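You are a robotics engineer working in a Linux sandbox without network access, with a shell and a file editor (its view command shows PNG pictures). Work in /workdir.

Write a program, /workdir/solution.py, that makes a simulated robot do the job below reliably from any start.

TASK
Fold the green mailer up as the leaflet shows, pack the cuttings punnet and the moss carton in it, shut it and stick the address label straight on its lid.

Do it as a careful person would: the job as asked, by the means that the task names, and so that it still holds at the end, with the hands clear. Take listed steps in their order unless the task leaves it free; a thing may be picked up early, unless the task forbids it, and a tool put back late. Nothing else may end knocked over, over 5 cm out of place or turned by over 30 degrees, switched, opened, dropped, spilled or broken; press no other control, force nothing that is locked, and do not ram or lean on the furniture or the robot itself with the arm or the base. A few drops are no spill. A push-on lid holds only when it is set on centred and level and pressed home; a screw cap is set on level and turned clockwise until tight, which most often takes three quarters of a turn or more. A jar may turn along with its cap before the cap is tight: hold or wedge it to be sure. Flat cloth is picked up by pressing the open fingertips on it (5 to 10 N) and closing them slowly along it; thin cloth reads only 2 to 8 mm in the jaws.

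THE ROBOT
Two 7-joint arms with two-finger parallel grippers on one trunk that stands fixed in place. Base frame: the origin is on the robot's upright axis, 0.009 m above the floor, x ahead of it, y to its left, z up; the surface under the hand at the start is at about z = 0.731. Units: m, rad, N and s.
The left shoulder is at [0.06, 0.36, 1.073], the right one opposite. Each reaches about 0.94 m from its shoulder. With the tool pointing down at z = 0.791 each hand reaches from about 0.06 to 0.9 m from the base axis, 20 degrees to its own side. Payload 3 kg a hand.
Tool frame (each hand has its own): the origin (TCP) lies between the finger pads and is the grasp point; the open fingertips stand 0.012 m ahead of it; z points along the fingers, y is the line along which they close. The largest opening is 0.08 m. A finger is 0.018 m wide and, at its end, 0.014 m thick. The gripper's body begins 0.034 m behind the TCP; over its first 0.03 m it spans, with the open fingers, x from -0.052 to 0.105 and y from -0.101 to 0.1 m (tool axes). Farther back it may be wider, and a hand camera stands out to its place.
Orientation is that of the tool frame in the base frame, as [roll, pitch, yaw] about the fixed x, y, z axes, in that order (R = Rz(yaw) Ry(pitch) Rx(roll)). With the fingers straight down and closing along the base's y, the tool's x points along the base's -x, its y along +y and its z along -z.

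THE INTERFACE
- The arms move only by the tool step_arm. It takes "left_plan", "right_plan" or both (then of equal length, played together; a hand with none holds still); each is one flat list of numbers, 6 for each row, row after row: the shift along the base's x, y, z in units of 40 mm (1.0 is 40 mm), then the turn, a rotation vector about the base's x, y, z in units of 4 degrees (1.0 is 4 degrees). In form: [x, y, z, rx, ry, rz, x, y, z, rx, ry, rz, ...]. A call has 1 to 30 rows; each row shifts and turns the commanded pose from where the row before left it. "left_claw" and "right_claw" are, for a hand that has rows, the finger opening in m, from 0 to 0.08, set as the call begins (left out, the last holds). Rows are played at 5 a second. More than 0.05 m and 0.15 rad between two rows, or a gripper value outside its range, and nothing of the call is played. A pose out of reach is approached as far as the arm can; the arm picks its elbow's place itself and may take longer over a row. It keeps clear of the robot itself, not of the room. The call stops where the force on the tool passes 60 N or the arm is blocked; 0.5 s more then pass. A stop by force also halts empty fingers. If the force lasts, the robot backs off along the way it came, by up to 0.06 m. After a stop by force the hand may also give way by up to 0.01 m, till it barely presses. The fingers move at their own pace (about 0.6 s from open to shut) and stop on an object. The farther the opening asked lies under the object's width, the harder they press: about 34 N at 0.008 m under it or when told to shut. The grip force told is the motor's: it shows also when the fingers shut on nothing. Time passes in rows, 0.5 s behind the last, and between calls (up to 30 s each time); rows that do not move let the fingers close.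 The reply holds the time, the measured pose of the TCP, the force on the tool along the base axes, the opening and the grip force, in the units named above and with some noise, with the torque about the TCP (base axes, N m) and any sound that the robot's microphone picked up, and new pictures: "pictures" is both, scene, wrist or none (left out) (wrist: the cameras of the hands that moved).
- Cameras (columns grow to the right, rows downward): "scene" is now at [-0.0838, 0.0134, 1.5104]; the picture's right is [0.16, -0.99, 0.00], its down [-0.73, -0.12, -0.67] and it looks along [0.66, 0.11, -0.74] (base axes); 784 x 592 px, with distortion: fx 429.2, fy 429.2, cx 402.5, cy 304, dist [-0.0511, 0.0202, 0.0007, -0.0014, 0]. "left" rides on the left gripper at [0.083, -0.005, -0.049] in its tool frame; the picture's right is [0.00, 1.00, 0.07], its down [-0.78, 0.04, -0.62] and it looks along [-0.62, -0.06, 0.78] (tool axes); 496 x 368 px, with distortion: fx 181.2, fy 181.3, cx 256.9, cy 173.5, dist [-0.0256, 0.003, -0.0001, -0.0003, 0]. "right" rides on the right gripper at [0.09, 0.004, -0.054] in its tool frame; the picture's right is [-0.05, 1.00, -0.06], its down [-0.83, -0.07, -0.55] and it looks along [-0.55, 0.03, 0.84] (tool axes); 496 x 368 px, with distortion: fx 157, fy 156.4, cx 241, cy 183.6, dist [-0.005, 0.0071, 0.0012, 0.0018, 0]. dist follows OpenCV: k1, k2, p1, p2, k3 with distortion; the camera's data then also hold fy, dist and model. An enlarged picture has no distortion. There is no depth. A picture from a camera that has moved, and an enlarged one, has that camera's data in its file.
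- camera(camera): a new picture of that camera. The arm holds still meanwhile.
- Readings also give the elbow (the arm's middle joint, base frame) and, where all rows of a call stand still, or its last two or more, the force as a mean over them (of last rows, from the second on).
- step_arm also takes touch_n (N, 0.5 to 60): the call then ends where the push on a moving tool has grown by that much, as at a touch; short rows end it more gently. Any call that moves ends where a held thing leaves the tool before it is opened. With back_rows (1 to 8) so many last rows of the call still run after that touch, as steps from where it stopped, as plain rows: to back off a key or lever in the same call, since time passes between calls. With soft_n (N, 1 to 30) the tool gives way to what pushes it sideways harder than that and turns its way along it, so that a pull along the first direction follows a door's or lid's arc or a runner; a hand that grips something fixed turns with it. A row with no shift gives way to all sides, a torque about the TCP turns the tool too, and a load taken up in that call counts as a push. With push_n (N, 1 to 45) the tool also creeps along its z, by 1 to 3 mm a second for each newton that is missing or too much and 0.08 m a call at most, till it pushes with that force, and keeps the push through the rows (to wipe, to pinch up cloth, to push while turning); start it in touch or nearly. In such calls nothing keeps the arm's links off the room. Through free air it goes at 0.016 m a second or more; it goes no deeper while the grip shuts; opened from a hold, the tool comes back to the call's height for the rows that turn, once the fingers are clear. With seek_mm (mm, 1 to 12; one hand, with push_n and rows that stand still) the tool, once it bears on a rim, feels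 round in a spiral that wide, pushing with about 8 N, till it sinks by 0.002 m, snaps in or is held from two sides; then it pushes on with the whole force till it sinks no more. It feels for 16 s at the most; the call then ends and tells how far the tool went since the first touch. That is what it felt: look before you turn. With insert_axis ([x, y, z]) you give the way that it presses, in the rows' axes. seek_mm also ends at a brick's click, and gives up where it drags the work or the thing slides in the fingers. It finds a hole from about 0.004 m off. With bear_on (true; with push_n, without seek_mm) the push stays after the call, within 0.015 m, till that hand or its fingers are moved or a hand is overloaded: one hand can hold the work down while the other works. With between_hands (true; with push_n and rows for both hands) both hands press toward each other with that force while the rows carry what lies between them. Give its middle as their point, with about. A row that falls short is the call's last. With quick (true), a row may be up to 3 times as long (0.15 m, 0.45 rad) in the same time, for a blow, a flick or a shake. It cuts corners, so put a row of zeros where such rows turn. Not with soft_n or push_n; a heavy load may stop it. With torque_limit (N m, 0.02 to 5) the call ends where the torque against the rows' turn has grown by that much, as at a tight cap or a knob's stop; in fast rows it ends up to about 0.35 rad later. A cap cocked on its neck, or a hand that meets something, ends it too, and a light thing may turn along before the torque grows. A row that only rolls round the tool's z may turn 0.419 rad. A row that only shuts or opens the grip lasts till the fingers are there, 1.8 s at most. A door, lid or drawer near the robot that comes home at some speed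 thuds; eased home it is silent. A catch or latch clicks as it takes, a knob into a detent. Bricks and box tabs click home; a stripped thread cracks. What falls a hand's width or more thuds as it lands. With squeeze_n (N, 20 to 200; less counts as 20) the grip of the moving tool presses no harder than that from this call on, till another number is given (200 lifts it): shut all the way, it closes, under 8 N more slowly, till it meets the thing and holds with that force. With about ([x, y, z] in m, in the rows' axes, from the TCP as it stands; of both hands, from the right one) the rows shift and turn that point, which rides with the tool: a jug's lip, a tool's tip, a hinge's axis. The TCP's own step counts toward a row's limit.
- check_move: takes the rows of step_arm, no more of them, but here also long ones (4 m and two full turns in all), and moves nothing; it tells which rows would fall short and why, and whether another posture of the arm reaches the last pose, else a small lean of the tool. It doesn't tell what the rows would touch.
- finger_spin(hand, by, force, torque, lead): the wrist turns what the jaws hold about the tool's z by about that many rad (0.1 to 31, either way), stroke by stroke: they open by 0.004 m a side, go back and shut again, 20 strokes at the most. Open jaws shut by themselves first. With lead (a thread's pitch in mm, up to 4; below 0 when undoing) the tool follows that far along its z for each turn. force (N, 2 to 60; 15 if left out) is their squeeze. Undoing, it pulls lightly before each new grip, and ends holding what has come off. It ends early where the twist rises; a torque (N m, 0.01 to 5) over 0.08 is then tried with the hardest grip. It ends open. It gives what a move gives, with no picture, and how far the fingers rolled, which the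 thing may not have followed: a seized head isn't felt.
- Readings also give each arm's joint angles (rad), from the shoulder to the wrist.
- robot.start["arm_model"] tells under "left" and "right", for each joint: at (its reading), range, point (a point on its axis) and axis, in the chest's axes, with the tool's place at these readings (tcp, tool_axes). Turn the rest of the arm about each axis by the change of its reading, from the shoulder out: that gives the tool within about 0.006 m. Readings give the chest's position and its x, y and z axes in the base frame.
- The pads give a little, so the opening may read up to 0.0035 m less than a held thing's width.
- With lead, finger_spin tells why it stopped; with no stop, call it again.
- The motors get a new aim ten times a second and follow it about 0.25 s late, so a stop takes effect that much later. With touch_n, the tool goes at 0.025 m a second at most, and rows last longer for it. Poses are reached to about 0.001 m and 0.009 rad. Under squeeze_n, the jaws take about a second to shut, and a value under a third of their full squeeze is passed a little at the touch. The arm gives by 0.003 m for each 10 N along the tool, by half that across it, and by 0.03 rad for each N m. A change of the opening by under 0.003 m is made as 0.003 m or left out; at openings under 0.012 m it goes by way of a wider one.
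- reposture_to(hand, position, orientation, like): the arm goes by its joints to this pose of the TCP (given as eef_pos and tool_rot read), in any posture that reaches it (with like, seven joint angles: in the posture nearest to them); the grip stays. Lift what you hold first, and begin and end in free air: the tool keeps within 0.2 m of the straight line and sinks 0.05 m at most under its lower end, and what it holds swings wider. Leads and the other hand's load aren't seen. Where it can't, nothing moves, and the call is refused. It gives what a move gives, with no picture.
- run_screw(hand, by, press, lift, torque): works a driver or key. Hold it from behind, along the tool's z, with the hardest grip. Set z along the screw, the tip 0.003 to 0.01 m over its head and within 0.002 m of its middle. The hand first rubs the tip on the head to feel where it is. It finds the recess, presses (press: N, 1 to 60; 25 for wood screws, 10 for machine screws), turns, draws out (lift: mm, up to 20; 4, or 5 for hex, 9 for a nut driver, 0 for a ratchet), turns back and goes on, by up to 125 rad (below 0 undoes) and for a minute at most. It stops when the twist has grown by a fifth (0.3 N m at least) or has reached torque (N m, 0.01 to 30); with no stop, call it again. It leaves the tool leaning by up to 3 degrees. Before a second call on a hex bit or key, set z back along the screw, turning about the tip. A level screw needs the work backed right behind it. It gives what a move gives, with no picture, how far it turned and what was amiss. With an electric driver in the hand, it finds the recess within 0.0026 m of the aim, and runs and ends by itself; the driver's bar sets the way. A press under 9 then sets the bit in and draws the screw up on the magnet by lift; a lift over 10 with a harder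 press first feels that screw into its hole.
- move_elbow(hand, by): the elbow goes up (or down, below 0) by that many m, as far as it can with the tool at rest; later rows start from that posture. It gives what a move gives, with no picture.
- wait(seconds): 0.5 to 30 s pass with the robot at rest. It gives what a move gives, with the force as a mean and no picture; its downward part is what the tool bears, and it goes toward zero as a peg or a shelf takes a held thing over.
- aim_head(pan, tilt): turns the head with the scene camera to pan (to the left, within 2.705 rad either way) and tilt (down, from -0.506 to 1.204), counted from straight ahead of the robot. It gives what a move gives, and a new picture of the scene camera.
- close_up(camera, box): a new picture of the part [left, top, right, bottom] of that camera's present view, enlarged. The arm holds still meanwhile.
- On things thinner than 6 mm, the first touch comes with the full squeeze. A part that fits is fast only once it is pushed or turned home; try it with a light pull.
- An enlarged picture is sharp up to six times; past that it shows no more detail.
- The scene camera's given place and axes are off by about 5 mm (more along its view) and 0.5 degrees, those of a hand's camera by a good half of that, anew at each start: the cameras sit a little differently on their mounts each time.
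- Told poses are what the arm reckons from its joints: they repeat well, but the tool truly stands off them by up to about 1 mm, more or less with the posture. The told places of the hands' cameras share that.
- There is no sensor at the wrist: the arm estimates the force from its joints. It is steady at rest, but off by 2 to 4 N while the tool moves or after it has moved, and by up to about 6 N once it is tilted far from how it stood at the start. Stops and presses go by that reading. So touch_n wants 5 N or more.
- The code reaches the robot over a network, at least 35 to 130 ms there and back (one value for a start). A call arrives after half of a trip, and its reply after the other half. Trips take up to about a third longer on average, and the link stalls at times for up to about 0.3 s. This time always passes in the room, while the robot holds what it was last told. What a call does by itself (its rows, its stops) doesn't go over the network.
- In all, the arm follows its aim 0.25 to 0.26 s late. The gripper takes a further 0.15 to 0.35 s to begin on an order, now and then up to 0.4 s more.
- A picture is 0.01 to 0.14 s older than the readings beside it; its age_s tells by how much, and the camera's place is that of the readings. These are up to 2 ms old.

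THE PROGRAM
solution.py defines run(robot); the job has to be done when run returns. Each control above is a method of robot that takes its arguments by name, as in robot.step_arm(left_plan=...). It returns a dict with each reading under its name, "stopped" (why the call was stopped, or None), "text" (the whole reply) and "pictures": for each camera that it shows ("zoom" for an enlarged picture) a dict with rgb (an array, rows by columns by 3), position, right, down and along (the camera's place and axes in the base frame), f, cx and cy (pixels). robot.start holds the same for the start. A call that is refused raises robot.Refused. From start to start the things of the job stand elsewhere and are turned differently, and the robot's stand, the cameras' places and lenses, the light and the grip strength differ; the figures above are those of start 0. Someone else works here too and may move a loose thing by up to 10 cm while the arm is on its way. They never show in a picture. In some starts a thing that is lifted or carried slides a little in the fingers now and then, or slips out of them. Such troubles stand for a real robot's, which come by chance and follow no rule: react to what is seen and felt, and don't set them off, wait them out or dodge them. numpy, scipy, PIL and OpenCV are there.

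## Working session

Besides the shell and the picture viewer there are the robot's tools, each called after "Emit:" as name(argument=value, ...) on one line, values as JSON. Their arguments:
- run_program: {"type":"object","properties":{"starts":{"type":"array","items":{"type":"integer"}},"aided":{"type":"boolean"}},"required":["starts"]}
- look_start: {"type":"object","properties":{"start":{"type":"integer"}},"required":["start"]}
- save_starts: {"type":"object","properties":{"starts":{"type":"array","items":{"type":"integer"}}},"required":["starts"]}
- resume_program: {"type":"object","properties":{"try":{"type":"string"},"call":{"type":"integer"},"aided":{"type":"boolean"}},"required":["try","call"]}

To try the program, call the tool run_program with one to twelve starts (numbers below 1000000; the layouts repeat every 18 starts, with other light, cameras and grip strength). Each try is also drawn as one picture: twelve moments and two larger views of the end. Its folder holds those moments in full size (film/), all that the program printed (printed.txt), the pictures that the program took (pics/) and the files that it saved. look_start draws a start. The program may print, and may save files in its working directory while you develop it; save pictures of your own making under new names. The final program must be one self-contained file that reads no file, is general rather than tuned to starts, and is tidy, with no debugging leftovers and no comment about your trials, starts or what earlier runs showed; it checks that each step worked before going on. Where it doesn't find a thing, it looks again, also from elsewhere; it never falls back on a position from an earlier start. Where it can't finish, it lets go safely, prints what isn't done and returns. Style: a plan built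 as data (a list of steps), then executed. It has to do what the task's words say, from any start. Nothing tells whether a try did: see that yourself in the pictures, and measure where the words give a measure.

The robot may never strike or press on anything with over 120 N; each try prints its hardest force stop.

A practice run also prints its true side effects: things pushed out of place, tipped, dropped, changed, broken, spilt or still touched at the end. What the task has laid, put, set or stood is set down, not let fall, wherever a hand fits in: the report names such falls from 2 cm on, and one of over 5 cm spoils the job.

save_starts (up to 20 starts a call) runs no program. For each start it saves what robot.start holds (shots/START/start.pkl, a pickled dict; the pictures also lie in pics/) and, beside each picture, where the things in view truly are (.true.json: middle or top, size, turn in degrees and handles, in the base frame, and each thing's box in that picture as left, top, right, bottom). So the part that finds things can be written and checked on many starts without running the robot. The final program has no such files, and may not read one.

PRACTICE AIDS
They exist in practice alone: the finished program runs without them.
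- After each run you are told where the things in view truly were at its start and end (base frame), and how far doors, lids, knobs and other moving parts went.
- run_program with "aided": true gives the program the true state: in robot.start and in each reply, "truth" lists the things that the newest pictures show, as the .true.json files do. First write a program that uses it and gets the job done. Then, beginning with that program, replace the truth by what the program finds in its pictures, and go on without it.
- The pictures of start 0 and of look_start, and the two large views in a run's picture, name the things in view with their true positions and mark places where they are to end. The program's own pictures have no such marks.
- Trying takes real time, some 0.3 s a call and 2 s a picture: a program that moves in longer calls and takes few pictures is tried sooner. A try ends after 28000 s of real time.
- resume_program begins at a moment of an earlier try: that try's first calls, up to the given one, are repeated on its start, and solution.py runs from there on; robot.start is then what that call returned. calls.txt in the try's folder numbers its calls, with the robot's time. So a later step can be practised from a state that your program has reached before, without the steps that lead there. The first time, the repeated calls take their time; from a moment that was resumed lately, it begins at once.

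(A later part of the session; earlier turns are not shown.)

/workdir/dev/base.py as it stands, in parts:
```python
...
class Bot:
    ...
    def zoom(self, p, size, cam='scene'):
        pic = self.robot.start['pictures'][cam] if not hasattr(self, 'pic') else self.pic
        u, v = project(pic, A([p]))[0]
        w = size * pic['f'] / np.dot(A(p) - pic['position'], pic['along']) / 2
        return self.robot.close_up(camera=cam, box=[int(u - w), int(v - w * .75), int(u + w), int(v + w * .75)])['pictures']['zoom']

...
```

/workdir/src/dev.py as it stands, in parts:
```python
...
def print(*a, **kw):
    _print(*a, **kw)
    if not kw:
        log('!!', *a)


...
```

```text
truly, at the start (base frame, m): green mailer middle [0.608, 0.361, 0.736], turned -168.0 degrees; cuttings punnet middle [0.576, 0.036, 0.745], turned -162.0 degrees; green mailer inside top [0.609, 0.357, 0.737], turned -168.0 degrees; moss carton middle [0.51, -0.251, 0.743], turned -84.0 degrees; address label middle [0.543, -0.083, 0.81], turned -71.0 degrees; label feeder middle [0.586, -0.068, 0.772], turned -71.0 degrees; mailer leaflet middle [0.78, -0.138, 0.876], turned -89.0 degrees; green mailer right outer wall middle [0.491, 0.336, 0.736], turned to -0.0 degrees (shut 90.0, open 0.0); green mailer right front ear middle [0.486, 0.418, 0.736], turned to -0.0 degrees (shut 90.0, open 0.0); green mailer front wall middle [0.591, 0.442, 0.736], turned to 0.0 degrees (shut 90.0, open 0.0); green mailer right wall top middle [0.457, 0.328, 0.736], turned to -0.0 degrees (shut 90.0, open 0.0); green mailer right back ear middle [0.52, 0.259, 0.736], turned to 0.0 degrees (shut 90.0, open 0.0); green mailer back wall middle [0.626, 0.28, 0.736], turned to -0.0 degrees (shut 90.0, open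 0.0); green mailer right inner wall middle [0.424, 0.321, 0.736], turned to -0.0 degrees (shut 90.0, open 0.0); light switch rocker middle [0.892, 0.33, 1.187], turned to 7.0 degrees (shut -7.0, open 7.0); green mailer left front ear middle [0.696, 0.464, 0.736], turned to -0.0 degrees (shut 90.0, open 0.0)
truly, at the end (base frame, m): green mailer middle [0.483, 0.19, 0.736], turned -99.0 degrees; address label middle [0.48, 0.172, 0.798], turned -98.0 degrees; clear pane middle [0.507, -0.448, 0.79], turned -116.0 degrees; clear pane middle [0.47, -0.43, 0.79], turned -116.0 degrees; clear pane middle [0.54, -0.464, 0.79], turned -116.0 degrees; clear pane middle [0.572, -0.48, 0.79], turned -116.0 degrees; corner post middle [0.648, -0.487, 0.801], turned -107.0 degrees; corner post middle [0.659, -0.452, 0.801], turned -107.0 degrees; corner post middle [0.637, -0.522, 0.801], turned -107.0 degrees; green mailer left wall top middle [0.496, 0.275, 0.799], turned to 94.2 degrees (shut 90.0, open 0.0); corner post middle [0.67, -0.417, 0.801], turned -107.0 degrees; pane holder middle [0.521, -0.455, 0.747], turned -116.0 degrees; green mailer left outer wall middle [0.497, 0.278, 0.768], turned to 89.6 degrees (shut 90.0, open 0.0); green mailer left lid wing middle [0.496, 0.264, 0.774], turned to 97.1 degrees (shut 90.0, open 0.0); green mailer left front ear middle [0.467, 0.279, 0.766], turned to 89.5 degrees (shut 90.0, open 0.0); green mailer left inner wall middle [0.495, 0.271, 0.768], turned to 85.1 degrees (shut 90.0, open 0.0)
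truly, parts that move: green mailer right outer wall turns from 90 (shut) to 0 (open) degrees: -0 at the start, -1.9 to 90.5 on the way, 89.6 at the end; green mailer right front ear turns from 90 (shut) to 0 (open) degrees: -0 at the start, -11.4 to 152.7 on the way, 89.4 at the end; green mailer front wall turns from 90 (shut) to 0 (open) degrees: 0 at the start, 0 to 142 on the way, 89.3 at the end; green mailer right wall top turns from 90 (shut) to 0 (open) degrees: -0 at the start, -0.3 to 91.6 on the way, 91.4 at the end; green mailer right back ear turns from 90 (shut) to 0 (open) degrees: 0 at the start, -22.1 to 153 on the way, 89.4 at the end; green mailer back wall turns from 90 (shut) to 0 (open) degrees: -0 at the start, -0 to 145.9 on the way, 91.1 at the end; green mailer right inner wall turns from 90 (shut) to 0 (open) degrees: -0 at the start, -0 to 107.5 on the way, 87.9 at the end; light switch rocker turns from -7 (shut) to 7 (open) degrees: 7 at the start, 7 to 7 on the way, 7 at the end
Could not fold the right wing: the right lid wing stands at 64 degrees
Could not fold the right wing: the right lid wing stands at 64 degrees
The mailer is folded, packed, shut and labelled.

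start 184: the program ran to its end; ended at 1191 s after 703 calls; force stops 0; side effects: none; picture: runs/084_start184/film.png
truly, at the start (base frame, m): green mailer middle [0.574, 0.393, 0.744], turned -55.0 degrees; cuttings punnet middle [0.711, -0.023, 0.754], turned -146.0 degrees; green mailer inside top [0.578, 0.396, 0.746], turned -55.0 degrees; moss carton middle [0.586, 0.096, 0.751], turned 122.0 degrees; address label middle [0.687, 0.115, 0.818], turned -53.0 degrees; label feeder middle [0.723, 0.142, 0.78], turned -53.0 degrees; green mailer left outer wall middle [0.505, 0.492, 0.744], turned to -0.0 degrees (shut 90.0, open 0.0); green mailer left wall top middle [0.485, 0.52, 0.744], turned to -0.0 degrees (shut 90.0, open 0.0); green mailer left front ear middle [0.446, 0.434, 0.744], turned to -0.0 degrees (shut 90.0, open 0.0); green mailer left inner wall middle [0.466, 0.548, 0.744], turned to -0.0 degrees (shut 90.0, open 0.0); green mailer left back ear middle [0.579, 0.528, 0.744], turned to 0.0 degrees (shut 90.0, open 0.0); green mailer front wall middle [0.507, 0.346, 0.744], turned to 0.0 degrees (shut 90.0, open 0.0); clear pane middle [0.642, -0.272, 0.795], turned -75.0 degrees; green mailer back wall middle [0.642, 0.441, 0.744], turned to -0.0 degrees (shut 90.0, open 0.0); clear pane middle [0.675, -0.263, 0.795], turned -75.0 degrees; clear pane middle [0.711, -0.253, 0.795], turned -75.0 degrees
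truly, at the end (base frame, m): green mailer middle [0.511, 0.275, 0.744], turned -75.0 degrees; address label middle [0.517, 0.255, 0.807], turned -75.0 degrees; green mailer left wall top middle [0.489, 0.358, 0.807], turned to 94.7 degrees (shut 90.0, open 0.0); green mailer left lid wing middle [0.493, 0.348, 0.782], turned to 95.8 degrees (shut 90.0, open 0.0); green mailer left outer wall middle [0.488, 0.361, 0.776], turned to 89.6 degrees (shut 90.0, open 0.0); green mailer left inner wall middle [0.49, 0.354, 0.776], turned to 84.6 degrees (shut 90.0, open 0.0); green mailer lid middle [0.511, 0.275, 0.805], turned to 91.5 degrees (shut 90.0, open 0.0); green mailer left front ear middle [0.461, 0.35, 0.774], turned to 89.5 degrees (shut 90.0, open 0.0); green mailer back wall middle [0.56, 0.288, 0.776], turned to 91.1 degrees (shut 90.0, open 0.0); green mailer front wall middle [0.461, 0.262, 0.775], turned to 89.3 degrees (shut 90.0, open 0.0); green mailer tuck flap middle [0.464, 0.263, 0.774], turned to 88.1 degrees (shut 90.0, open 0.0); clear pane middle [0.642, -0.272, 0.795], turned -75.0 degrees; green mailer right wall top middle [0.533, 0.193, 0.807], turned to 88.4 degrees (shut 90.0, open 0.0); clear pane middle [0.675, -0.263, 0.795], turned -75.0 degrees; green mailer right lid wing middle [0.532, 0.203, 0.782], turned to 95.0 degrees (shut 90.0, open 0.0); green mailer right inner wall middle [0.532, 0.197, 0.777], turned to 90.9 degrees (shut 90.0, open 0.0)
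truly, parts that move: green mailer left outer wall turns from 90 (shut) to 0 (open) degrees: -0 at the start, -2 to 90.4 on the way, 89.6 at the end; green mailer left wall top turns from 90 (shut) to 0 (open) degrees: -0 at the start, -0.5 to 99.4 on the way, 94.7 at the end; green mailer left front ear turns from 90 (shut) to 0 (open) degrees: -0 at the start, -15 to 152.6 on the way, 89.5 at the end; green mailer left inner wall turns from 90 (shut) to 0 (open) degrees: -0 at the start, -0 to 109.4 on the way, 84.6 at the end; green mailer left back ear turns from 90 (shut) to 0 (open) degrees: 0 at the start, -23.4 to 153.5 on the way, 89.5 at the end; green mailer front wall turns from 90 (shut) to 0 (open) degrees: 0 at the start, 0 to 143.7 on the way, 89.3 at the end; green mailer back wall turns from 90 (shut) to 0 (open) degrees: -0 at the start, -0 to 146.5 on the way, 91.1 at the end; green mailer right front ear turns from 90 (shut) to 0 (open) degrees: -0 at the start, -15 to 151.2 on the way, 89.4 at the end
Could not pack the punnet: stopped in row 5 (right hand): the held thing left the tool; the commanded pose is now the measured one
The mailer is folded, packed, shut and labelled.

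start 196: the program ran to its end; ended at 959 s after 565 calls; force stops 0; side effects: none; picture: runs/084_start196/film.png
truly, at the start (base frame, m): green mailer middle [0.567, 0.185, 0.741], turned -114.0 degrees; cuttings punnet middle [0.538, -0.174, 0.75], turned 27.0 degrees; green mailer inside top [0.571, 0.183, 0.742], turned -114.0 degrees; moss carton middle [0.483, -0.404, 0.748], turned -122.0 degrees; address label middle [0.566, -0.281, 0.815], turned -89.0 degrees; label feeder middle [0.611, -0.28, 0.777], turned -89.0 degrees; green mailer right outer wall middle [0.518, 0.075, 0.741], turned to -0.0 degrees (shut 90.0, open 0.0); green mailer front wall middle [0.492, 0.219, 0.741], turned to 0.0 degrees (shut 90.0, open 0.0); green mailer right front ear middle [0.449, 0.12, 0.741], turned to -0.0 degrees (shut 90.0, open 0.0); green mailer back wall middle [0.643, 0.15, 0.741], turned to -0.0 degrees (shut 90.0, open 0.0); green mailer right back ear middle [0.597, 0.053, 0.741], turned to 0.0 degrees (shut 90.0, open 0.0); green mailer right wall top middle [0.503, 0.044, 0.741], turned to -0.0 degrees (shut 90.0, open 0.0); green mailer right inner wall middle [0.489, 0.013, 0.741], turned to -0.0 degrees (shut 90.0, open 0.0); green mailer left outer wall middle [0.617, 0.294, 0.741], turned to -0.0 degrees (shut 90.0, open 0.0); green mailer right lid wing middle [0.676, 0.026, 0.741], turned to 0.0 degrees (shut 90.0, open 0.0); green mailer lid middle [0.717, 0.117, 0.741], turned to -0.0 degrees (shut 90.0, open 0.0)
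truly, at the end (base frame, m): green mailer middle [0.517, 0.13, 0.741], turned -96.0 degrees; address label middle [0.516, 0.113, 0.803], turned -96.0 degrees; corner post middle [0.608, -0.566, 0.808], turned -59.0 degrees; corner post middle [0.628, -0.598, 0.808], turned -59.0 degrees; clear pane middle [0.479, -0.644, 0.796], turned -97.0 degrees; clear pane middle [0.438, -0.638, 0.796], turned -97.0 degrees; clear pane middle [0.516, -0.648, 0.796], turned -97.0 degrees; clear pane middle [0.553, -0.653, 0.796], turned -97.0 degrees; green mailer left wall top middle [0.525, 0.215, 0.804], turned to 94.8 degrees (shut 90.0, open 0.0); label feeder middle [0.611, -0.28, 0.777], turned -89.0 degrees; corner post middle [0.647, -0.629, 0.808], turned -59.0 degrees; mailer leaflet middle [0.776, -0.332, 0.881], turned -94.0 degrees; green mailer left outer wall middle [0.526, 0.218, 0.773], turned to 89.6 degrees (shut 90.0, open 0.0); green mailer left front ear middle [0.496, 0.217, 0.771], turned to 89.5 degrees (shut 90.0, open 0.0); green mailer left lid wing middle [0.526, 0.203, 0.779], turned to 98.0 degrees (shut 90.0, open 0.0); green mailer left inner wall middle [0.525, 0.211, 0.773], turned to 84.6 degrees (shut 90.0, open 0.0)
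truly, parts that move: green mailer right outer wall turns from 90 (shut) to 0 (open) degrees: -0 at the start, -1.3 to 90.4 on the way, 89.6 at the end; green mailer front wall turns from 90 (shut) to 0 (open) degrees: 0 at the start, 0 to 141.6 on the way, 89.3 at the end; green mailer right front ear turns from 90 (shut) to 0 (open) degrees: -0 at the start, -10.7 to 152.4 on the way, 89.4 at the end; green mailer back wall turns from 90 (shut) to 0 (open) degrees: -0 at the start, -0 to 146 on the way, 91.1 at the end; green mailer right back ear turns from 90 (shut) to 0 (open) degrees: 0 at the start, -22.3 to 152.6 on the way, 89.4 at the end; green mailer right wall top turns from 90 (shut) to 0 (open) degrees: -0 at the start, -0.3 to 90.6 on the way, 87.9 at the end; green mailer right inner wall turns from 90 (shut) to 0 (open) degrees: -0 at the start, -0 to 107.5 on the way, 91.4 at the end; green mailer left outer wall turns from 90 (shut) to 0 (open) degrees: -0 at the start, -2 to 90.4 on the way, 89.6 at the end
The mailer is folded, packed, shut and labelled.

start 190: the program ran to its end; ended at 1037 s after 619 calls; force stops 0; side effects: none; picture: runs/084_start190/film.png
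truly, at the start (base frame, m): green mailer middle [0.5, 0.23, 0.735], turned -94.0 degrees; cuttings punnet middle [0.517, -0.144, 0.745], turned -30.0 degrees; green mailer inside top [0.504, 0.23, 0.737], turned -94.0 degrees; moss carton middle [0.69, -0.217, 0.742], turned 16.0 degrees; address label middle [0.58, -0.035, 0.809], turned -79.0 degrees; green mailer left back ear middle [0.588, 0.332, 0.735], turned to 0.0 degrees (shut 90.0, open 0.0); green mailer left lid wing middle [0.67, 0.319, 0.735], turned to 0.0 degrees (shut 90.0, open 0.0); green mailer left outer wall middle [0.508, 0.35, 0.735], turned to -0.0 degrees (shut 90.0, open 0.0); green mailer left wall top middle [0.51, 0.385, 0.735], turned to -0.0 degrees (shut 90.0, open 0.0); green mailer left inner wall middle [0.512, 0.418, 0.735], turned to -0.0 degrees (shut 90.0, open 0.0); corner post middle [0.753, -0.364, 0.799], turned -67.0 degrees; green mailer back wall middle [0.583, 0.225, 0.735], turned to -0.0 degrees (shut 90.0, open 0.0); clear pane middle [0.633, -0.403, 0.788], turned -62.0 degrees; green mailer lid middle [0.664, 0.219, 0.735], turned to -0.0 degrees (shut 90.0, open 0.0); clear pane middle [0.605, -0.418, 0.788], turned -62.0 degrees; corner post middle [0.767, -0.397, 0.799], turned -67.0 degrees
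truly, at the end (base frame, m): green mailer middle [0.468, 0.196, 0.735], turned -84.0 degrees; address label middle [0.472, 0.178, 0.798], turned -84.0 degrees; light switch rocker middle [0.798, 0.425, 1.187], turned to 7.0 degrees (shut -7.0, open 7.0); clear pane middle [0.539, -0.453, 0.788], turned -62.0 degrees; clear pane middle [0.571, -0.437, 0.788], turned -62.0 degrees; clear pane middle [0.605, -0.418, 0.788], turned -62.0 degrees; clear pane middle [0.633, -0.403, 0.788], turned -62.0 degrees; green mailer left wall top middle [0.459, 0.281, 0.798], turned to 94.1 degrees (shut 90.0, open 0.0); pane holder middle [0.588, -0.427, 0.746], turned -62.0 degrees; green mailer left lid wing middle [0.461, 0.271, 0.773], turned to 96.0 degrees (shut 90.0, open 0.0); green mailer left outer wall middle [0.458, 0.284, 0.767], turned to 89.6 degrees (shut 90.0, open 0.0); green mailer left inner wall middle [0.459, 0.277, 0.767], turned to 85.2 degrees (shut 90.0, open 0.0); green mailer left front ear middle [0.43, 0.278, 0.766], turned to 89.5 degrees (shut 90.0, open 0.0); green mailer lid middle [0.468, 0.196, 0.796], turned to 91.5 degrees (shut 90.0, open 0.0); corner post middle [0.753, -0.364, 0.799], turned -67.0 degrees; corner post middle [0.767, -0.397, 0.799], turned -67.0 degrees
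truly, parts that move: green mailer left back ear turns from 90 (shut) to 0 (open) degrees: 0 at the start, -22.8 to 149.8 on the way, 89.5 at the end; green mailer left lid wing turns from 90 (shut) to 0 (open) degrees: 0 at the start, 0 to 170.5 on the way, 96 at the end; green mailer left outer wall turns from 90 (shut) to 0 (open) degrees: -0 at the start, -2 to 90.4 on the way, 89.6 at the end; green mailer left wall top turns from 90 (shut) to 0 (open) degrees: -0 at the start, -0.4 to 99.1 on the way, 94.1 at the end; green mailer left inner wall turns from 90 (shut) to 0 (open) degrees: -0 at the start, -0 to 97.3 on the way, 85.2 at the end; green mailer back wall turns from 90 (shut) to 0 (open) degrees: -0 at the start, -0 to 146.3 on the way, 91.1 at the end; green mailer lid turns from 90 (shut) to 0 (open) degrees: -0 at the start, -86.6 to 91.5 on the way, 91.5 at the end; green mailer left front ear turns from 90 (shut) to 0 (open) degrees: -0 at the start, -12.5 to 156.8 on the way, 89.5 at the end
The mailer is folded, packed, shut and labelled.

start 193: the program ran to its end; ended at 1274 s after 693 calls; force stops 0; side effects: none; picture: runs/084_start193/film.png
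truly, at the start (base frame, m): green mailer middle [0.552, 0.223, 0.736], turned -63.0 degrees; cuttings punnet middle [0.489, -0.305, 0.745], turned 80.0 degrees; green mailer inside top [0.555, 0.225, 0.737], turned -63.0 degrees; moss carton middle [0.484, -0.133, 0.742], turned -157.0 degrees; address label middle [0.601, -0.139, 0.809], turned -72.0 degrees; green mailer left back ear middle [0.576, 0.356, 0.736], turned to 0.0 degrees (shut 90.0, open 0.0); green mailer back wall middle [0.626, 0.26, 0.736], turned to -0.0 degrees (shut 90.0, open 0.0); green mailer left lid wing middle [0.653, 0.386, 0.736], turned to 0.0 degrees (shut 90.0, open 0.0); green mailer lid middle [0.699, 0.297, 0.736], turned to -0.0 degrees (shut 90.0, open 0.0); green mailer left outer wall middle [0.498, 0.33, 0.736], turned to -0.0 degrees (shut 90.0, open 0.0); mailer leaflet middle [0.81, -0.274, 0.876], turned -91.0 degrees; label feeder middle [0.644, -0.125, 0.772], turned -72.0 degrees; green mailer left wall top middle [0.482, 0.361, 0.736], turned to -0.0 degrees (shut 90.0, open 0.0); green mailer tuck flap middle [0.768, 0.332, 0.736], turned to -0.0 degrees (shut 90.0, open 0.0); green mailer left inner wall middle [0.467, 0.391, 0.736], turned to -0.0 degrees (shut 90.0, open 0.0); green mailer right back ear middle [0.673, 0.164, 0.736], turned to 0.0 degrees (shut 90.0, open 0.0)
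truly, at the end (base frame, m): green mailer middle [0.472, 0.172, 0.736], turned -92.0 degrees; address label middle [0.473, 0.153, 0.798], turned -92.0 degrees; clear pane middle [0.538, -0.578, 0.791], turned -79.0 degrees; clear pane middle [0.505, -0.585, 0.791], turned -79.0 degrees; corner post middle [0.661, -0.478, 0.803], turned -97.0 degrees; clear pane middle [0.468, -0.593, 0.791], turned -79.0 degrees; corner post middle [0.656, -0.515, 0.803], turned -97.0 degrees; green mailer left wall top middle [0.475, 0.258, 0.798], turned to 94.8 degrees (shut 90.0, open 0.0); corner post middle [0.652, -0.552, 0.803], turned -97.0 degrees; clear pane middle [0.427, -0.601, 0.791], turned -79.0 degrees; corner post middle [0.647, -0.589, 0.803], turned -97.0 degrees; green mailer left outer wall middle [0.475, 0.261, 0.767], turned to 89.6 degrees (shut 90.0, open 0.0); green mailer left lid wing middle [0.476, 0.247, 0.774], turned to 96.4 degrees (shut 90.0, open 0.0); green mailer left inner wall middle [0.475, 0.254, 0.767], turned to 84.5 degrees (shut 90.0, open 0.0); green mailer left front ear middle [0.446, 0.259, 0.766], turned to 89.4 degrees (shut 90.0, open 0.0); pane holder middle [0.485, -0.589, 0.747], turned -79.0 degrees
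truly, parts that move: green mailer left back ear turns from 90 (shut) to 0 (open) degrees: 0 at the start, -26.5 to 149.1 on the way, 89.5 at the end; green mailer back wall turns from 90 (shut) to 0 (open) degrees: -0 at the start, -0 to 147.9 on the way, 90.8 at the end; green mailer left lid wing turns from 90 (shut) to 0 (open) degrees: 0 at the start, 0 to 166.3 on the way, 96.4 at the end; green mailer lid turns from 90 (shut) to 0 (open) degrees: -0 at the start, -86.8 to 91.5 on the way, 91.5 at the end; green mailer left outer wall turns from 90 (shut) to 0 (open) degrees: -0 at the start, -2 to 90.4 on the way, 89.6 at the end; green mailer left wall top turns from 90 (shut) to 0 (open) degrees: -0 at the start, -0.3 to 99.5 on the way, 94.8 at the end; green mailer tuck flap turns from 90 (shut) to 0 (open) degrees: -0 at the start, -0.2 to 113.7 on the way, 88.1 at the end; green mailer left inner wall turns from 90 (shut) to 0 (open) degrees: -0 at the start, -0 to 101.2 on the way, 84.5 at the end
Could not pack the punnet: stopped in row 10 (right hand): the held thing left the tool; the commanded pose is now the measured one
Could not pack the punnet: stopped in row 3 (right hand): the held thing left the tool; the commanded pose is now the measured one
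The mailer is folded, packed, shut and labelled.

start 195: the program ran to its end; ended at 1045 s after 611 calls; force stops 0; side effects: none; picture: runs/084_start195/film.png
truly, at the start (base frame, m): green mailer middle [0.499, 0.314, 0.749], turned -103.0 degrees; cuttings punnet middle [0.578, -0.192, 0.759], turned 44.0 degrees; green mailer inside top [0.502, 0.313, 0.751], turned -103.0 degrees; moss carton middle [0.424, -0.246, 0.756], turned 100.0 degrees; address label middle [0.457, -0.006, 0.823], turned -102.0 degrees; mailer leaflet middle [0.751, -0.178, 0.889], turned -84.0 degrees; green mailer front wall middle [0.418, 0.333, 0.749], turned to 0.0 degrees (shut 90.0, open 0.0); green mailer back wall middle [0.58, 0.296, 0.749], turned to -0.0 degrees (shut 90.0, open 0.0); green mailer left outer wall middle [0.526, 0.431, 0.749], turned to -0.0 degrees (shut 90.0, open 0.0); green mailer left front ear middle [0.443, 0.437, 0.749], turned to -0.0 degrees (shut 90.0, open 0.0); green mailer left back ear middle [0.602, 0.401, 0.749], turned to 0.0 degrees (shut 90.0, open 0.0); green mailer left wall top middle [0.533, 0.465, 0.749], turned to -0.0 degrees (shut 90.0, open 0.0); label feeder middle [0.501, -0.015, 0.785], turned -102.0 degrees; green mailer right outer wall middle [0.471, 0.197, 0.749], turned to -0.0 degrees (shut 90.0, open 0.0); green mailer right front ear middle [0.395, 0.228, 0.749], turned to -0.0 degrees (shut 90.0, open 0.0); green mailer right back ear middle [0.554, 0.191, 0.749], turned to 0.0 degrees (shut 90.0, open 0.0)
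truly, at the end (base frame, m): green mailer middle [0.477, 0.233, 0.749], turned -97.0 degrees; address label middle [0.474, 0.214, 0.811], turned -97.0 degrees; light switch rocker middle [0.79, 0.362, 1.2], turned to 7.0 degrees (shut -7.0, open 7.0); clear pane middle [0.502, -0.475, 0.802], turned -58.0 degrees; clear pane middle [0.533, -0.456, 0.802], turned -58.0 degrees; corner post middle [0.593, -0.432, 0.813], turned -60.0 degrees; clear pane middle [0.472, -0.494, 0.802], turned -58.0 degrees; corner post middle [0.611, -0.462, 0.813], turned -60.0 degrees; clear pane middle [0.438, -0.515, 0.802], turned -58.0 degrees; green mailer left wall top middle [0.487, 0.317, 0.812], turned to 94.1 degrees (shut 90.0, open 0.0); corner post middle [0.629, -0.493, 0.813], turned -60.0 degrees; corner post middle [0.647, -0.524, 0.813], turned -60.0 degrees; green mailer left lid wing middle [0.488, 0.306, 0.787], turned to 98.2 degrees (shut 90.0, open 0.0); green mailer left outer wall middle [0.488, 0.321, 0.781], turned to 89.6 degrees (shut 90.0, open 0.0); green mailer left inner wall middle [0.487, 0.314, 0.781], turned to 85.2 degrees (shut 90.0, open 0.0); pane holder middle [0.485, -0.485, 0.76], turned -58.0 degrees
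truly, parts that move: green mailer front wall turns from 90 (shut) to 0 (open) degrees: 0 at the start, 0 to 141.9 on the way, 89.2 at the end; green mailer back wall turns from 90 (shut) to 0 (open) degrees: -0 at the start, -0 to 146.2 on the way, 91.1 at the end; green mailer left outer wall turns from 90 (shut) to 0 (open) degrees: -0 at the start, -2 to 90.4 on the way, 89.6 at the end; green mailer left front ear turns from 90 (shut) to 0 (open) degrees: -0 at the start, -11.3 to 154.5 on the way, 89.4 at the end; green mailer left back ear turns from 90 (shut) to 0 (open) degrees: 0 at the start, -22.5 to 153.2 on the way, 89.5 at the end; green mailer left wall top turns from 90 (shut) to 0 (open) degrees: -0 at the start, -0.3 to 99.4 on the way, 94.1 at the end; green mailer right outer wall turns from 90 (shut) to 0 (open) degrees: -0 at the start, -1.8 to 90.4 on the way, 89.6 at the end; green mailer right front ear turns from 90 (shut) to 0 (open) degrees: -0 at the start, -11.3 to 148.7 on the way, 89.4 at the end
The mailer is folded, packed, shut and labelled.
```

```bash
cd /workdir && cmp solution.py runs/084_start180/solution.py && echo same && wc -l solution.py && ls runs/084_start185 && cat runs/084_start185/printed.txt | head -60
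```

```text
same
1684 solution.py
calls.txt
film
film.png
pics
printed.txt
solution.py
Could not fold the right wing: the right lid wing stands at 64 degrees
Could not fold the right wing: the right lid wing stands at 64 degrees
The mailer is folded, packed, shut and labelled.
```

View /workdir/runs/084_start185/film.png

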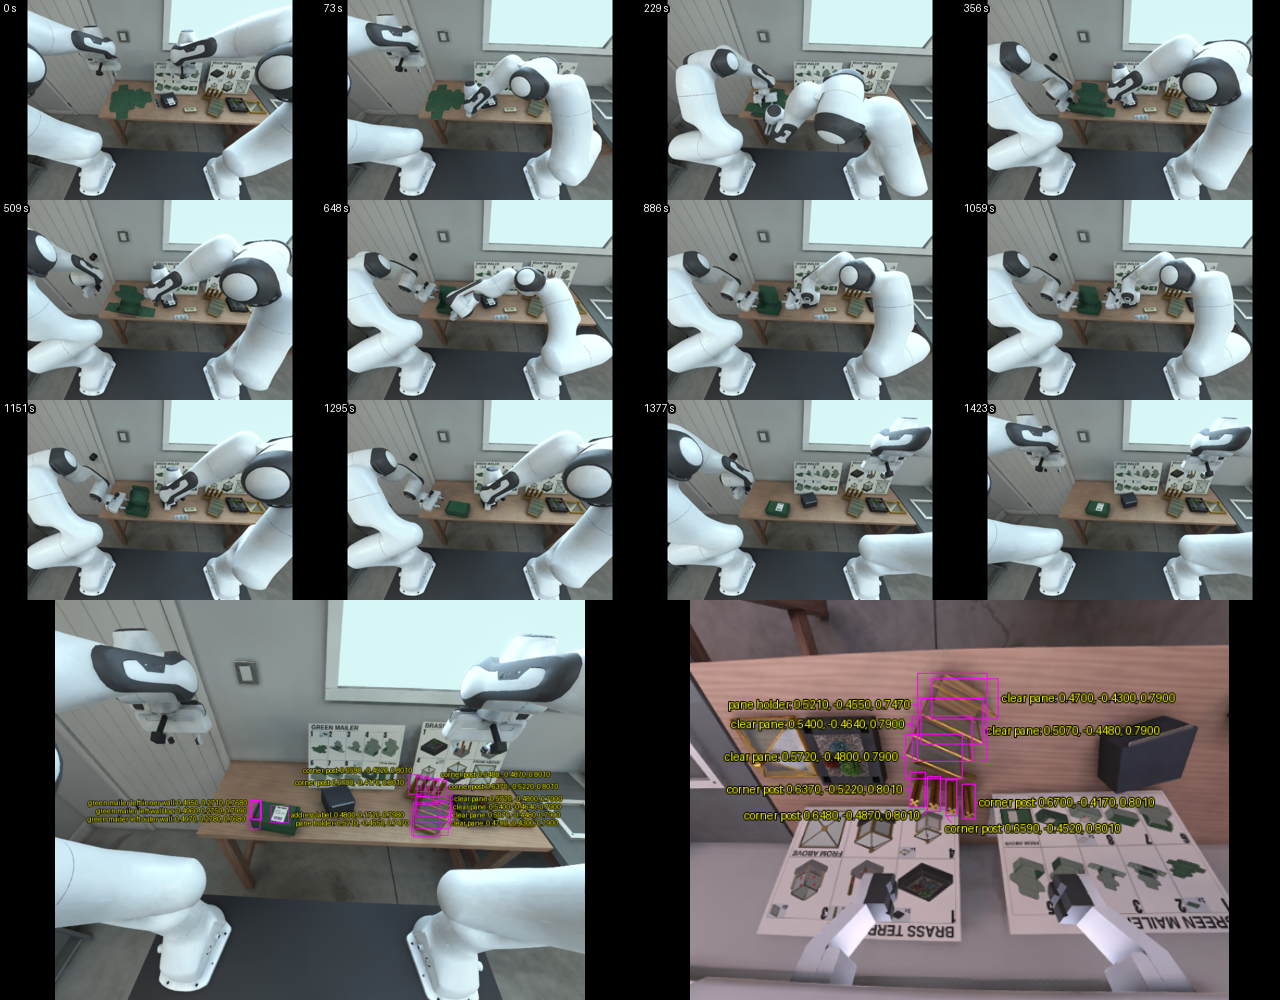

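```bash
cd /workdir && ls runs/084_start185/film && ls runs/084_start185/pics | tail -12 && python3 - <<'E'
import glob,cv2,numpy as np,os
tiles=[]
for d in sorted(glob.glob('runs/084_start*')):
    z=sorted(glob.glob(d+'/pics/*zoom.png'))
    im=cv2.imread(z[-1]); print(d,z[-1],im.shape, open(d+'/printed.txt').read().strip().splitlines())
    im=cv2.resize(im,(420,int(420*im.shape[0]/im.shape[1])))
    t=np.zeros((330,420,3),np.uint8); h=min(330,im.shape[0]); t[:h]=im[:h]
    cv2.putText(t,d[-3:],(5,22),0,0.7,(0,255,255),2); tiles.append(t)
cv2.imwrite('/tmp/ends.png',np.vstack([np.hstack(tiles[i:i+4]) for i in (0,4,8)]))
E
```

```text
00_0s.png
01_73s.png
02_229s.png
03_356s.png
04_509s.png
05_648s.png
06_886s.png
07_1059s.png
08_1151s.png
09_1295s.png
10_1377s.png
11_1423s.png
756_zoom.json
756_zoom.png
778_scene.json
778_scene.png
779_left.json
779_left.png
780_right.json
780_right.png
781_scene.json
781_scene.png
782_zoom.json
782_zoom.png
runs/084_start180 runs/084_start180/pics/666_zoom.png (591, 784, 3) ['The mailer is folded, packed, shut and labelled.']
runs/084_start184 runs/084_start184/pics/737_zoom.png (591, 784, 3) ['Could not pack the punnet: stopped in row 5 (right hand): the held thing left the tool; the commanded pose is now the measured one', 'The mailer is folded, packed, shut and labelled.']
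runs/084_start185 runs/084_start185/pics/782_zoom.png (591, 784, 3) ['Could not fold the right wing: the right lid wing stands at 64 degrees', 'Could not fold the right wing: the right lid wing stands at 64 degrees', 'The mailer is folded, packed, shut and labelled.']
runs/084_start186 runs/084_start186/pics/661_zoom.png (591, 784, 3) ['The mailer is folded, packed, shut and labelled.']
runs/084_start188 runs/084_start188/pics/674_zoom.png (591, 784, 3) ['The mailer is folded, packed, shut and labelled.']
runs/084_start189 runs/084_start189/pics/715_zoom.png (591, 784, 3) ['The mailer is folded, packed, shut and labelled.']
runs/084_start190 runs/084_start190/pics/652_zoom.png (591, 784, 3) ['The mailer is folded, packed, shut and labelled.']
runs/084_start192 runs/084_start192/pics/636_zoom.png (591, 784, 3) ['The mailer is folded, packed, shut and labelled.']
runs/084_start193 runs/084_start193/pics/731_zoom.png (591, 784, 3) ['Could not pack the punnet: stopped in row 10 (right hand): the held thing left the tool; the commanded pose is now the measured one', 'Could not pack the punnet: stopped in row 3 (right hand): the held thing left the tool; the commanded pose is now the measured one', 'The mailer is folded, packed, shut and labelled.']
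runs/084_start194 runs/084_start194/pics/650_zoom.png (591, 784, 3) ['The mailer is folded, packed, shut and labelled.']
runs/084_start195 runs/084_start195/pics/646_zoom.png (591, 784, 3) ['The mailer is folded, packed, shut and labelled.']
runs/084_start196 runs/084_start196/pics/598_zoom.png (591, 784, 3) ['The mailer is folded, packed, shut and labelled.']
```

View /tmp/ends.png

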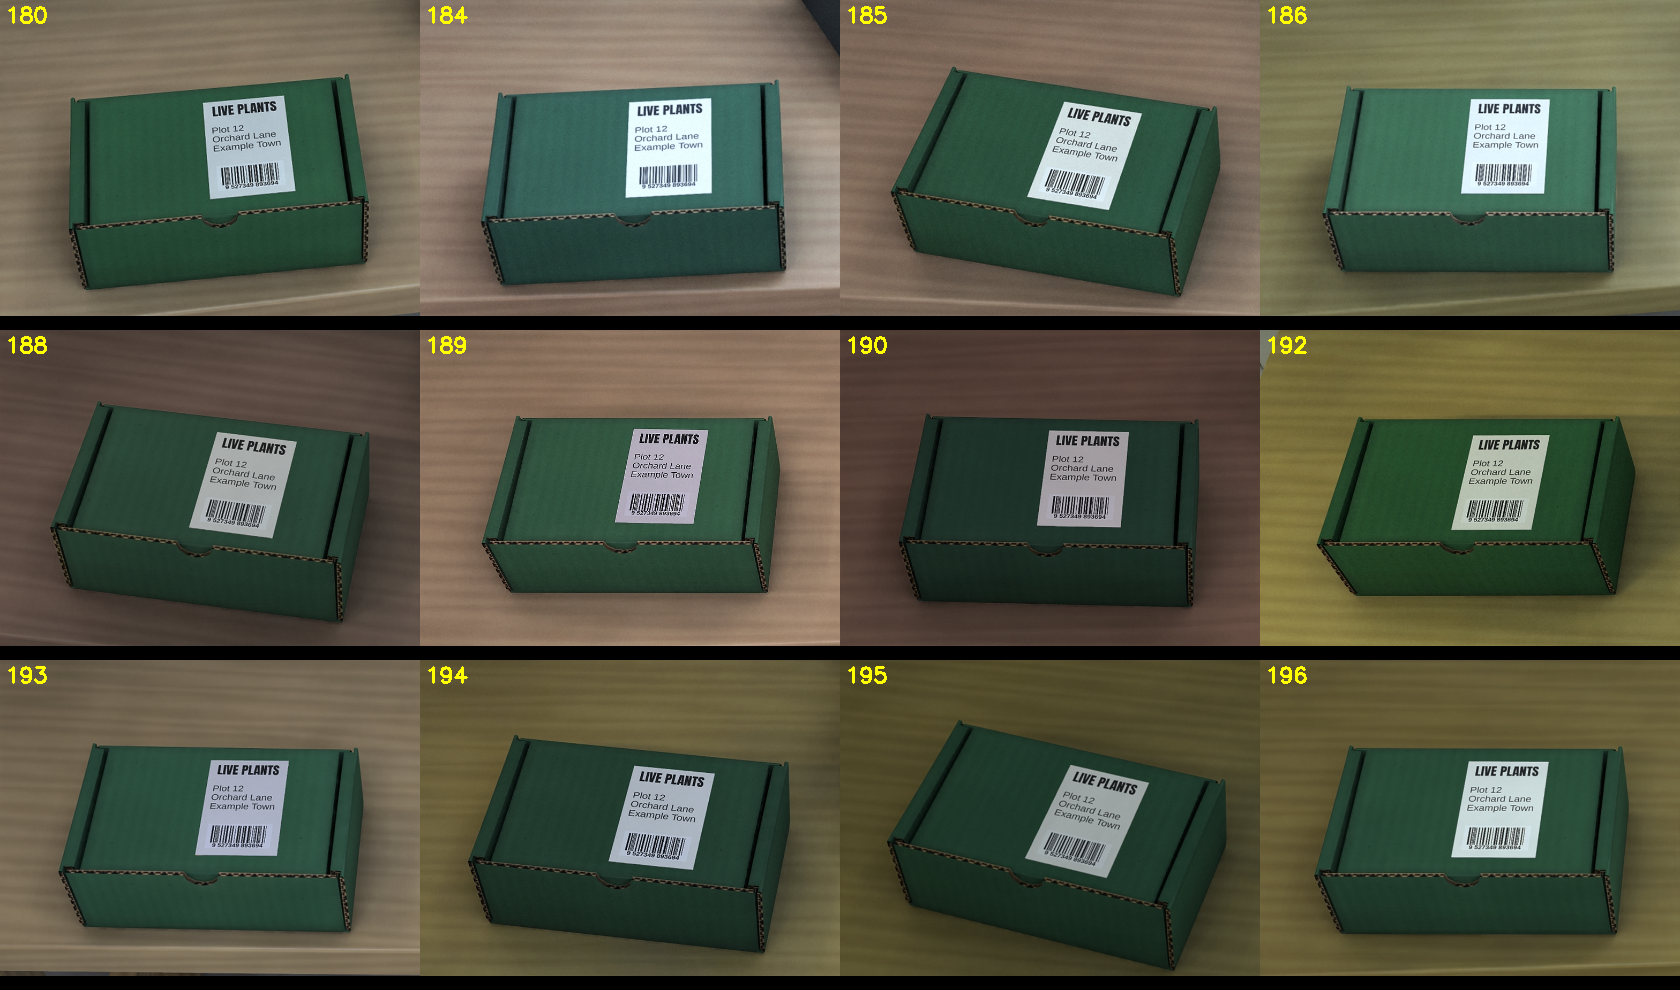

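```bash
cd /workdir && cmp solution.py runs/084_start180/solution.py && echo "same as tested" && python3 -m py_compile solution.py && echo compiles; grep -nE "open\(|imread|imwrite|pickle|truth|np\.load|np\.save|debug|TODO" solution.py; grep -nE "^(import|from) " solution.py; tail -75 solution.py
```

```text
same as tested
compiles
7:import heapq
8:import itertools
9:import re
10:from collections import namedtuple
11:from contextlib import suppress
13:import cv2
14:import numpy as np
15:from scipy import ndimage
16:from scipy.optimize import least_squares
17:from scipy.spatial.transform import Rotation
# A step: what it is called, what does it with which arguments, and how which hand holds the mailer meanwhile.
Step = namedtuple('Step', 'name action arguments hold', defaults=[(), ()])
PLAN = [
    Step('find the things', survey),
    Step('choose where to work', choose_places),
    Step('make room at the punnet', make_room, ['punnet']),
    Step('make room at the carton', make_room, ['carton']),
    Step('bring the mailer to the edge', bring_to_edge),
    Step('tune the cameras', tune_cameras),
    Step('crease the front and back walls', crease_walls, ['right'], (hold_base, 'left')),
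    Step('put the creased mailer in place', put_back, ['right'], (hold_flap, 'right')),
    Step('raise the back wall', raise_wall, ['left', 'back wall'], (hold_flap, 'right')),
    Step('raise the front wall', raise_wall, ['right', 'front wall'], (hold_flap, 'left')),
    Step('put the walled mailer in place', put_back, ['left'], (hold_flap, 'left')),
    Step('fold the right ears in', fold_ears, ['right'], (hold_flap, 'left')),
    Step('fold the left ears in', fold_ears, ['left'], (hold_flap, 'right')),
    Step('set the back wall upright', right_back_wall, ['left'], (hold_flap, 'right')),
    Step('roll the right wall in', roll_side, ['right'], (hold_front, 'left')),
    Step('roll the left wall in', roll_side, ['left'], (hold_front, 'right')),
    Step('fold the left wing', fold_wing, ['left'], (hold_front, 'right')),
    Step('put the box in place', put_back, ['right'], (hold_front, 'right')),
    Step('fold the right wing', fold_wing, ['right'], (hold_end, 'left')),
    Step('draw the box near', draw_near, ['left']),
    Step('fold the tuck flap', open_lid, ['right'], (hold_end, 'left')),
    Step('pack the punnet', pack, ['right', 'punnet'], (hold_end, 'left')),
    Step('pack the carton', pack, ['right', 'carton'], (hold_end, 'left')),
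    Step('shut the lid', shut_lid, ['right']),
    Step('set the box clear', set_clear, ['left']),
    Step('stick the label on', stick_label, ['left']),
    Step('press the label down', press_label, ['left']),
]
TRIES = 6


def withdraw(job):
    """Lets go of the mailer with the working hand, then with the holding one, and takes both out of the way.

    Before the folding has begun they go straight up, since the room beside the mailer is not known then.
    """
    hands = (OTHER[job.hold[1]], job.hold[1]) if job.hold else HANDS
    low = [hand for hand in hands if job.box and job.box.local(job.arms.aim[hand][0])[2] < 240]
    moves = [job.let_go, job.park] if job.hold or job.angles['front wall'] > 20 else [job.let_go]
    job.hold = None
    for move, hand in [*itertools.product(moves, low), *itertools.product([job.stand_aside], hands)]:
        try:
            move(hand)
        except (Trouble, job.robot.Refused) as trouble:
            print('The %s hand is hindered: %s' % (hand, trouble))


def attempt(job, step):
    """Does the step. After a mishap the hands withdraw and begin it again, more slowly."""
    job.arms.pace, job.arms.heard = 1, ''
    for job.mishaps in range(TRIES):
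        try:
            if job.mishaps and step.hold and hold_end not in step.hold:
                recover(job, *step.hold)
            job.take_hold(*step.hold)
            step.action(job, *step.arguments)
            return True
        except (Trouble, job.robot.Refused) as trouble:
            print('Could not %s: %s' % (step.name, trouble))
            job.arms.pace = 0.35
            withdraw(job)
    return False


def run(robot):
    job = Job(robot)
    for index, step in enumerate(PLAN):
        if not attempt(job, step):
            print('Not done: ' + ', '.join(left.name for left in PLAN[index:]) + '.')
            return
    job.stand_aside(*HANDS)
    print('The mailer is folded, packed, shut and labelled.')
```

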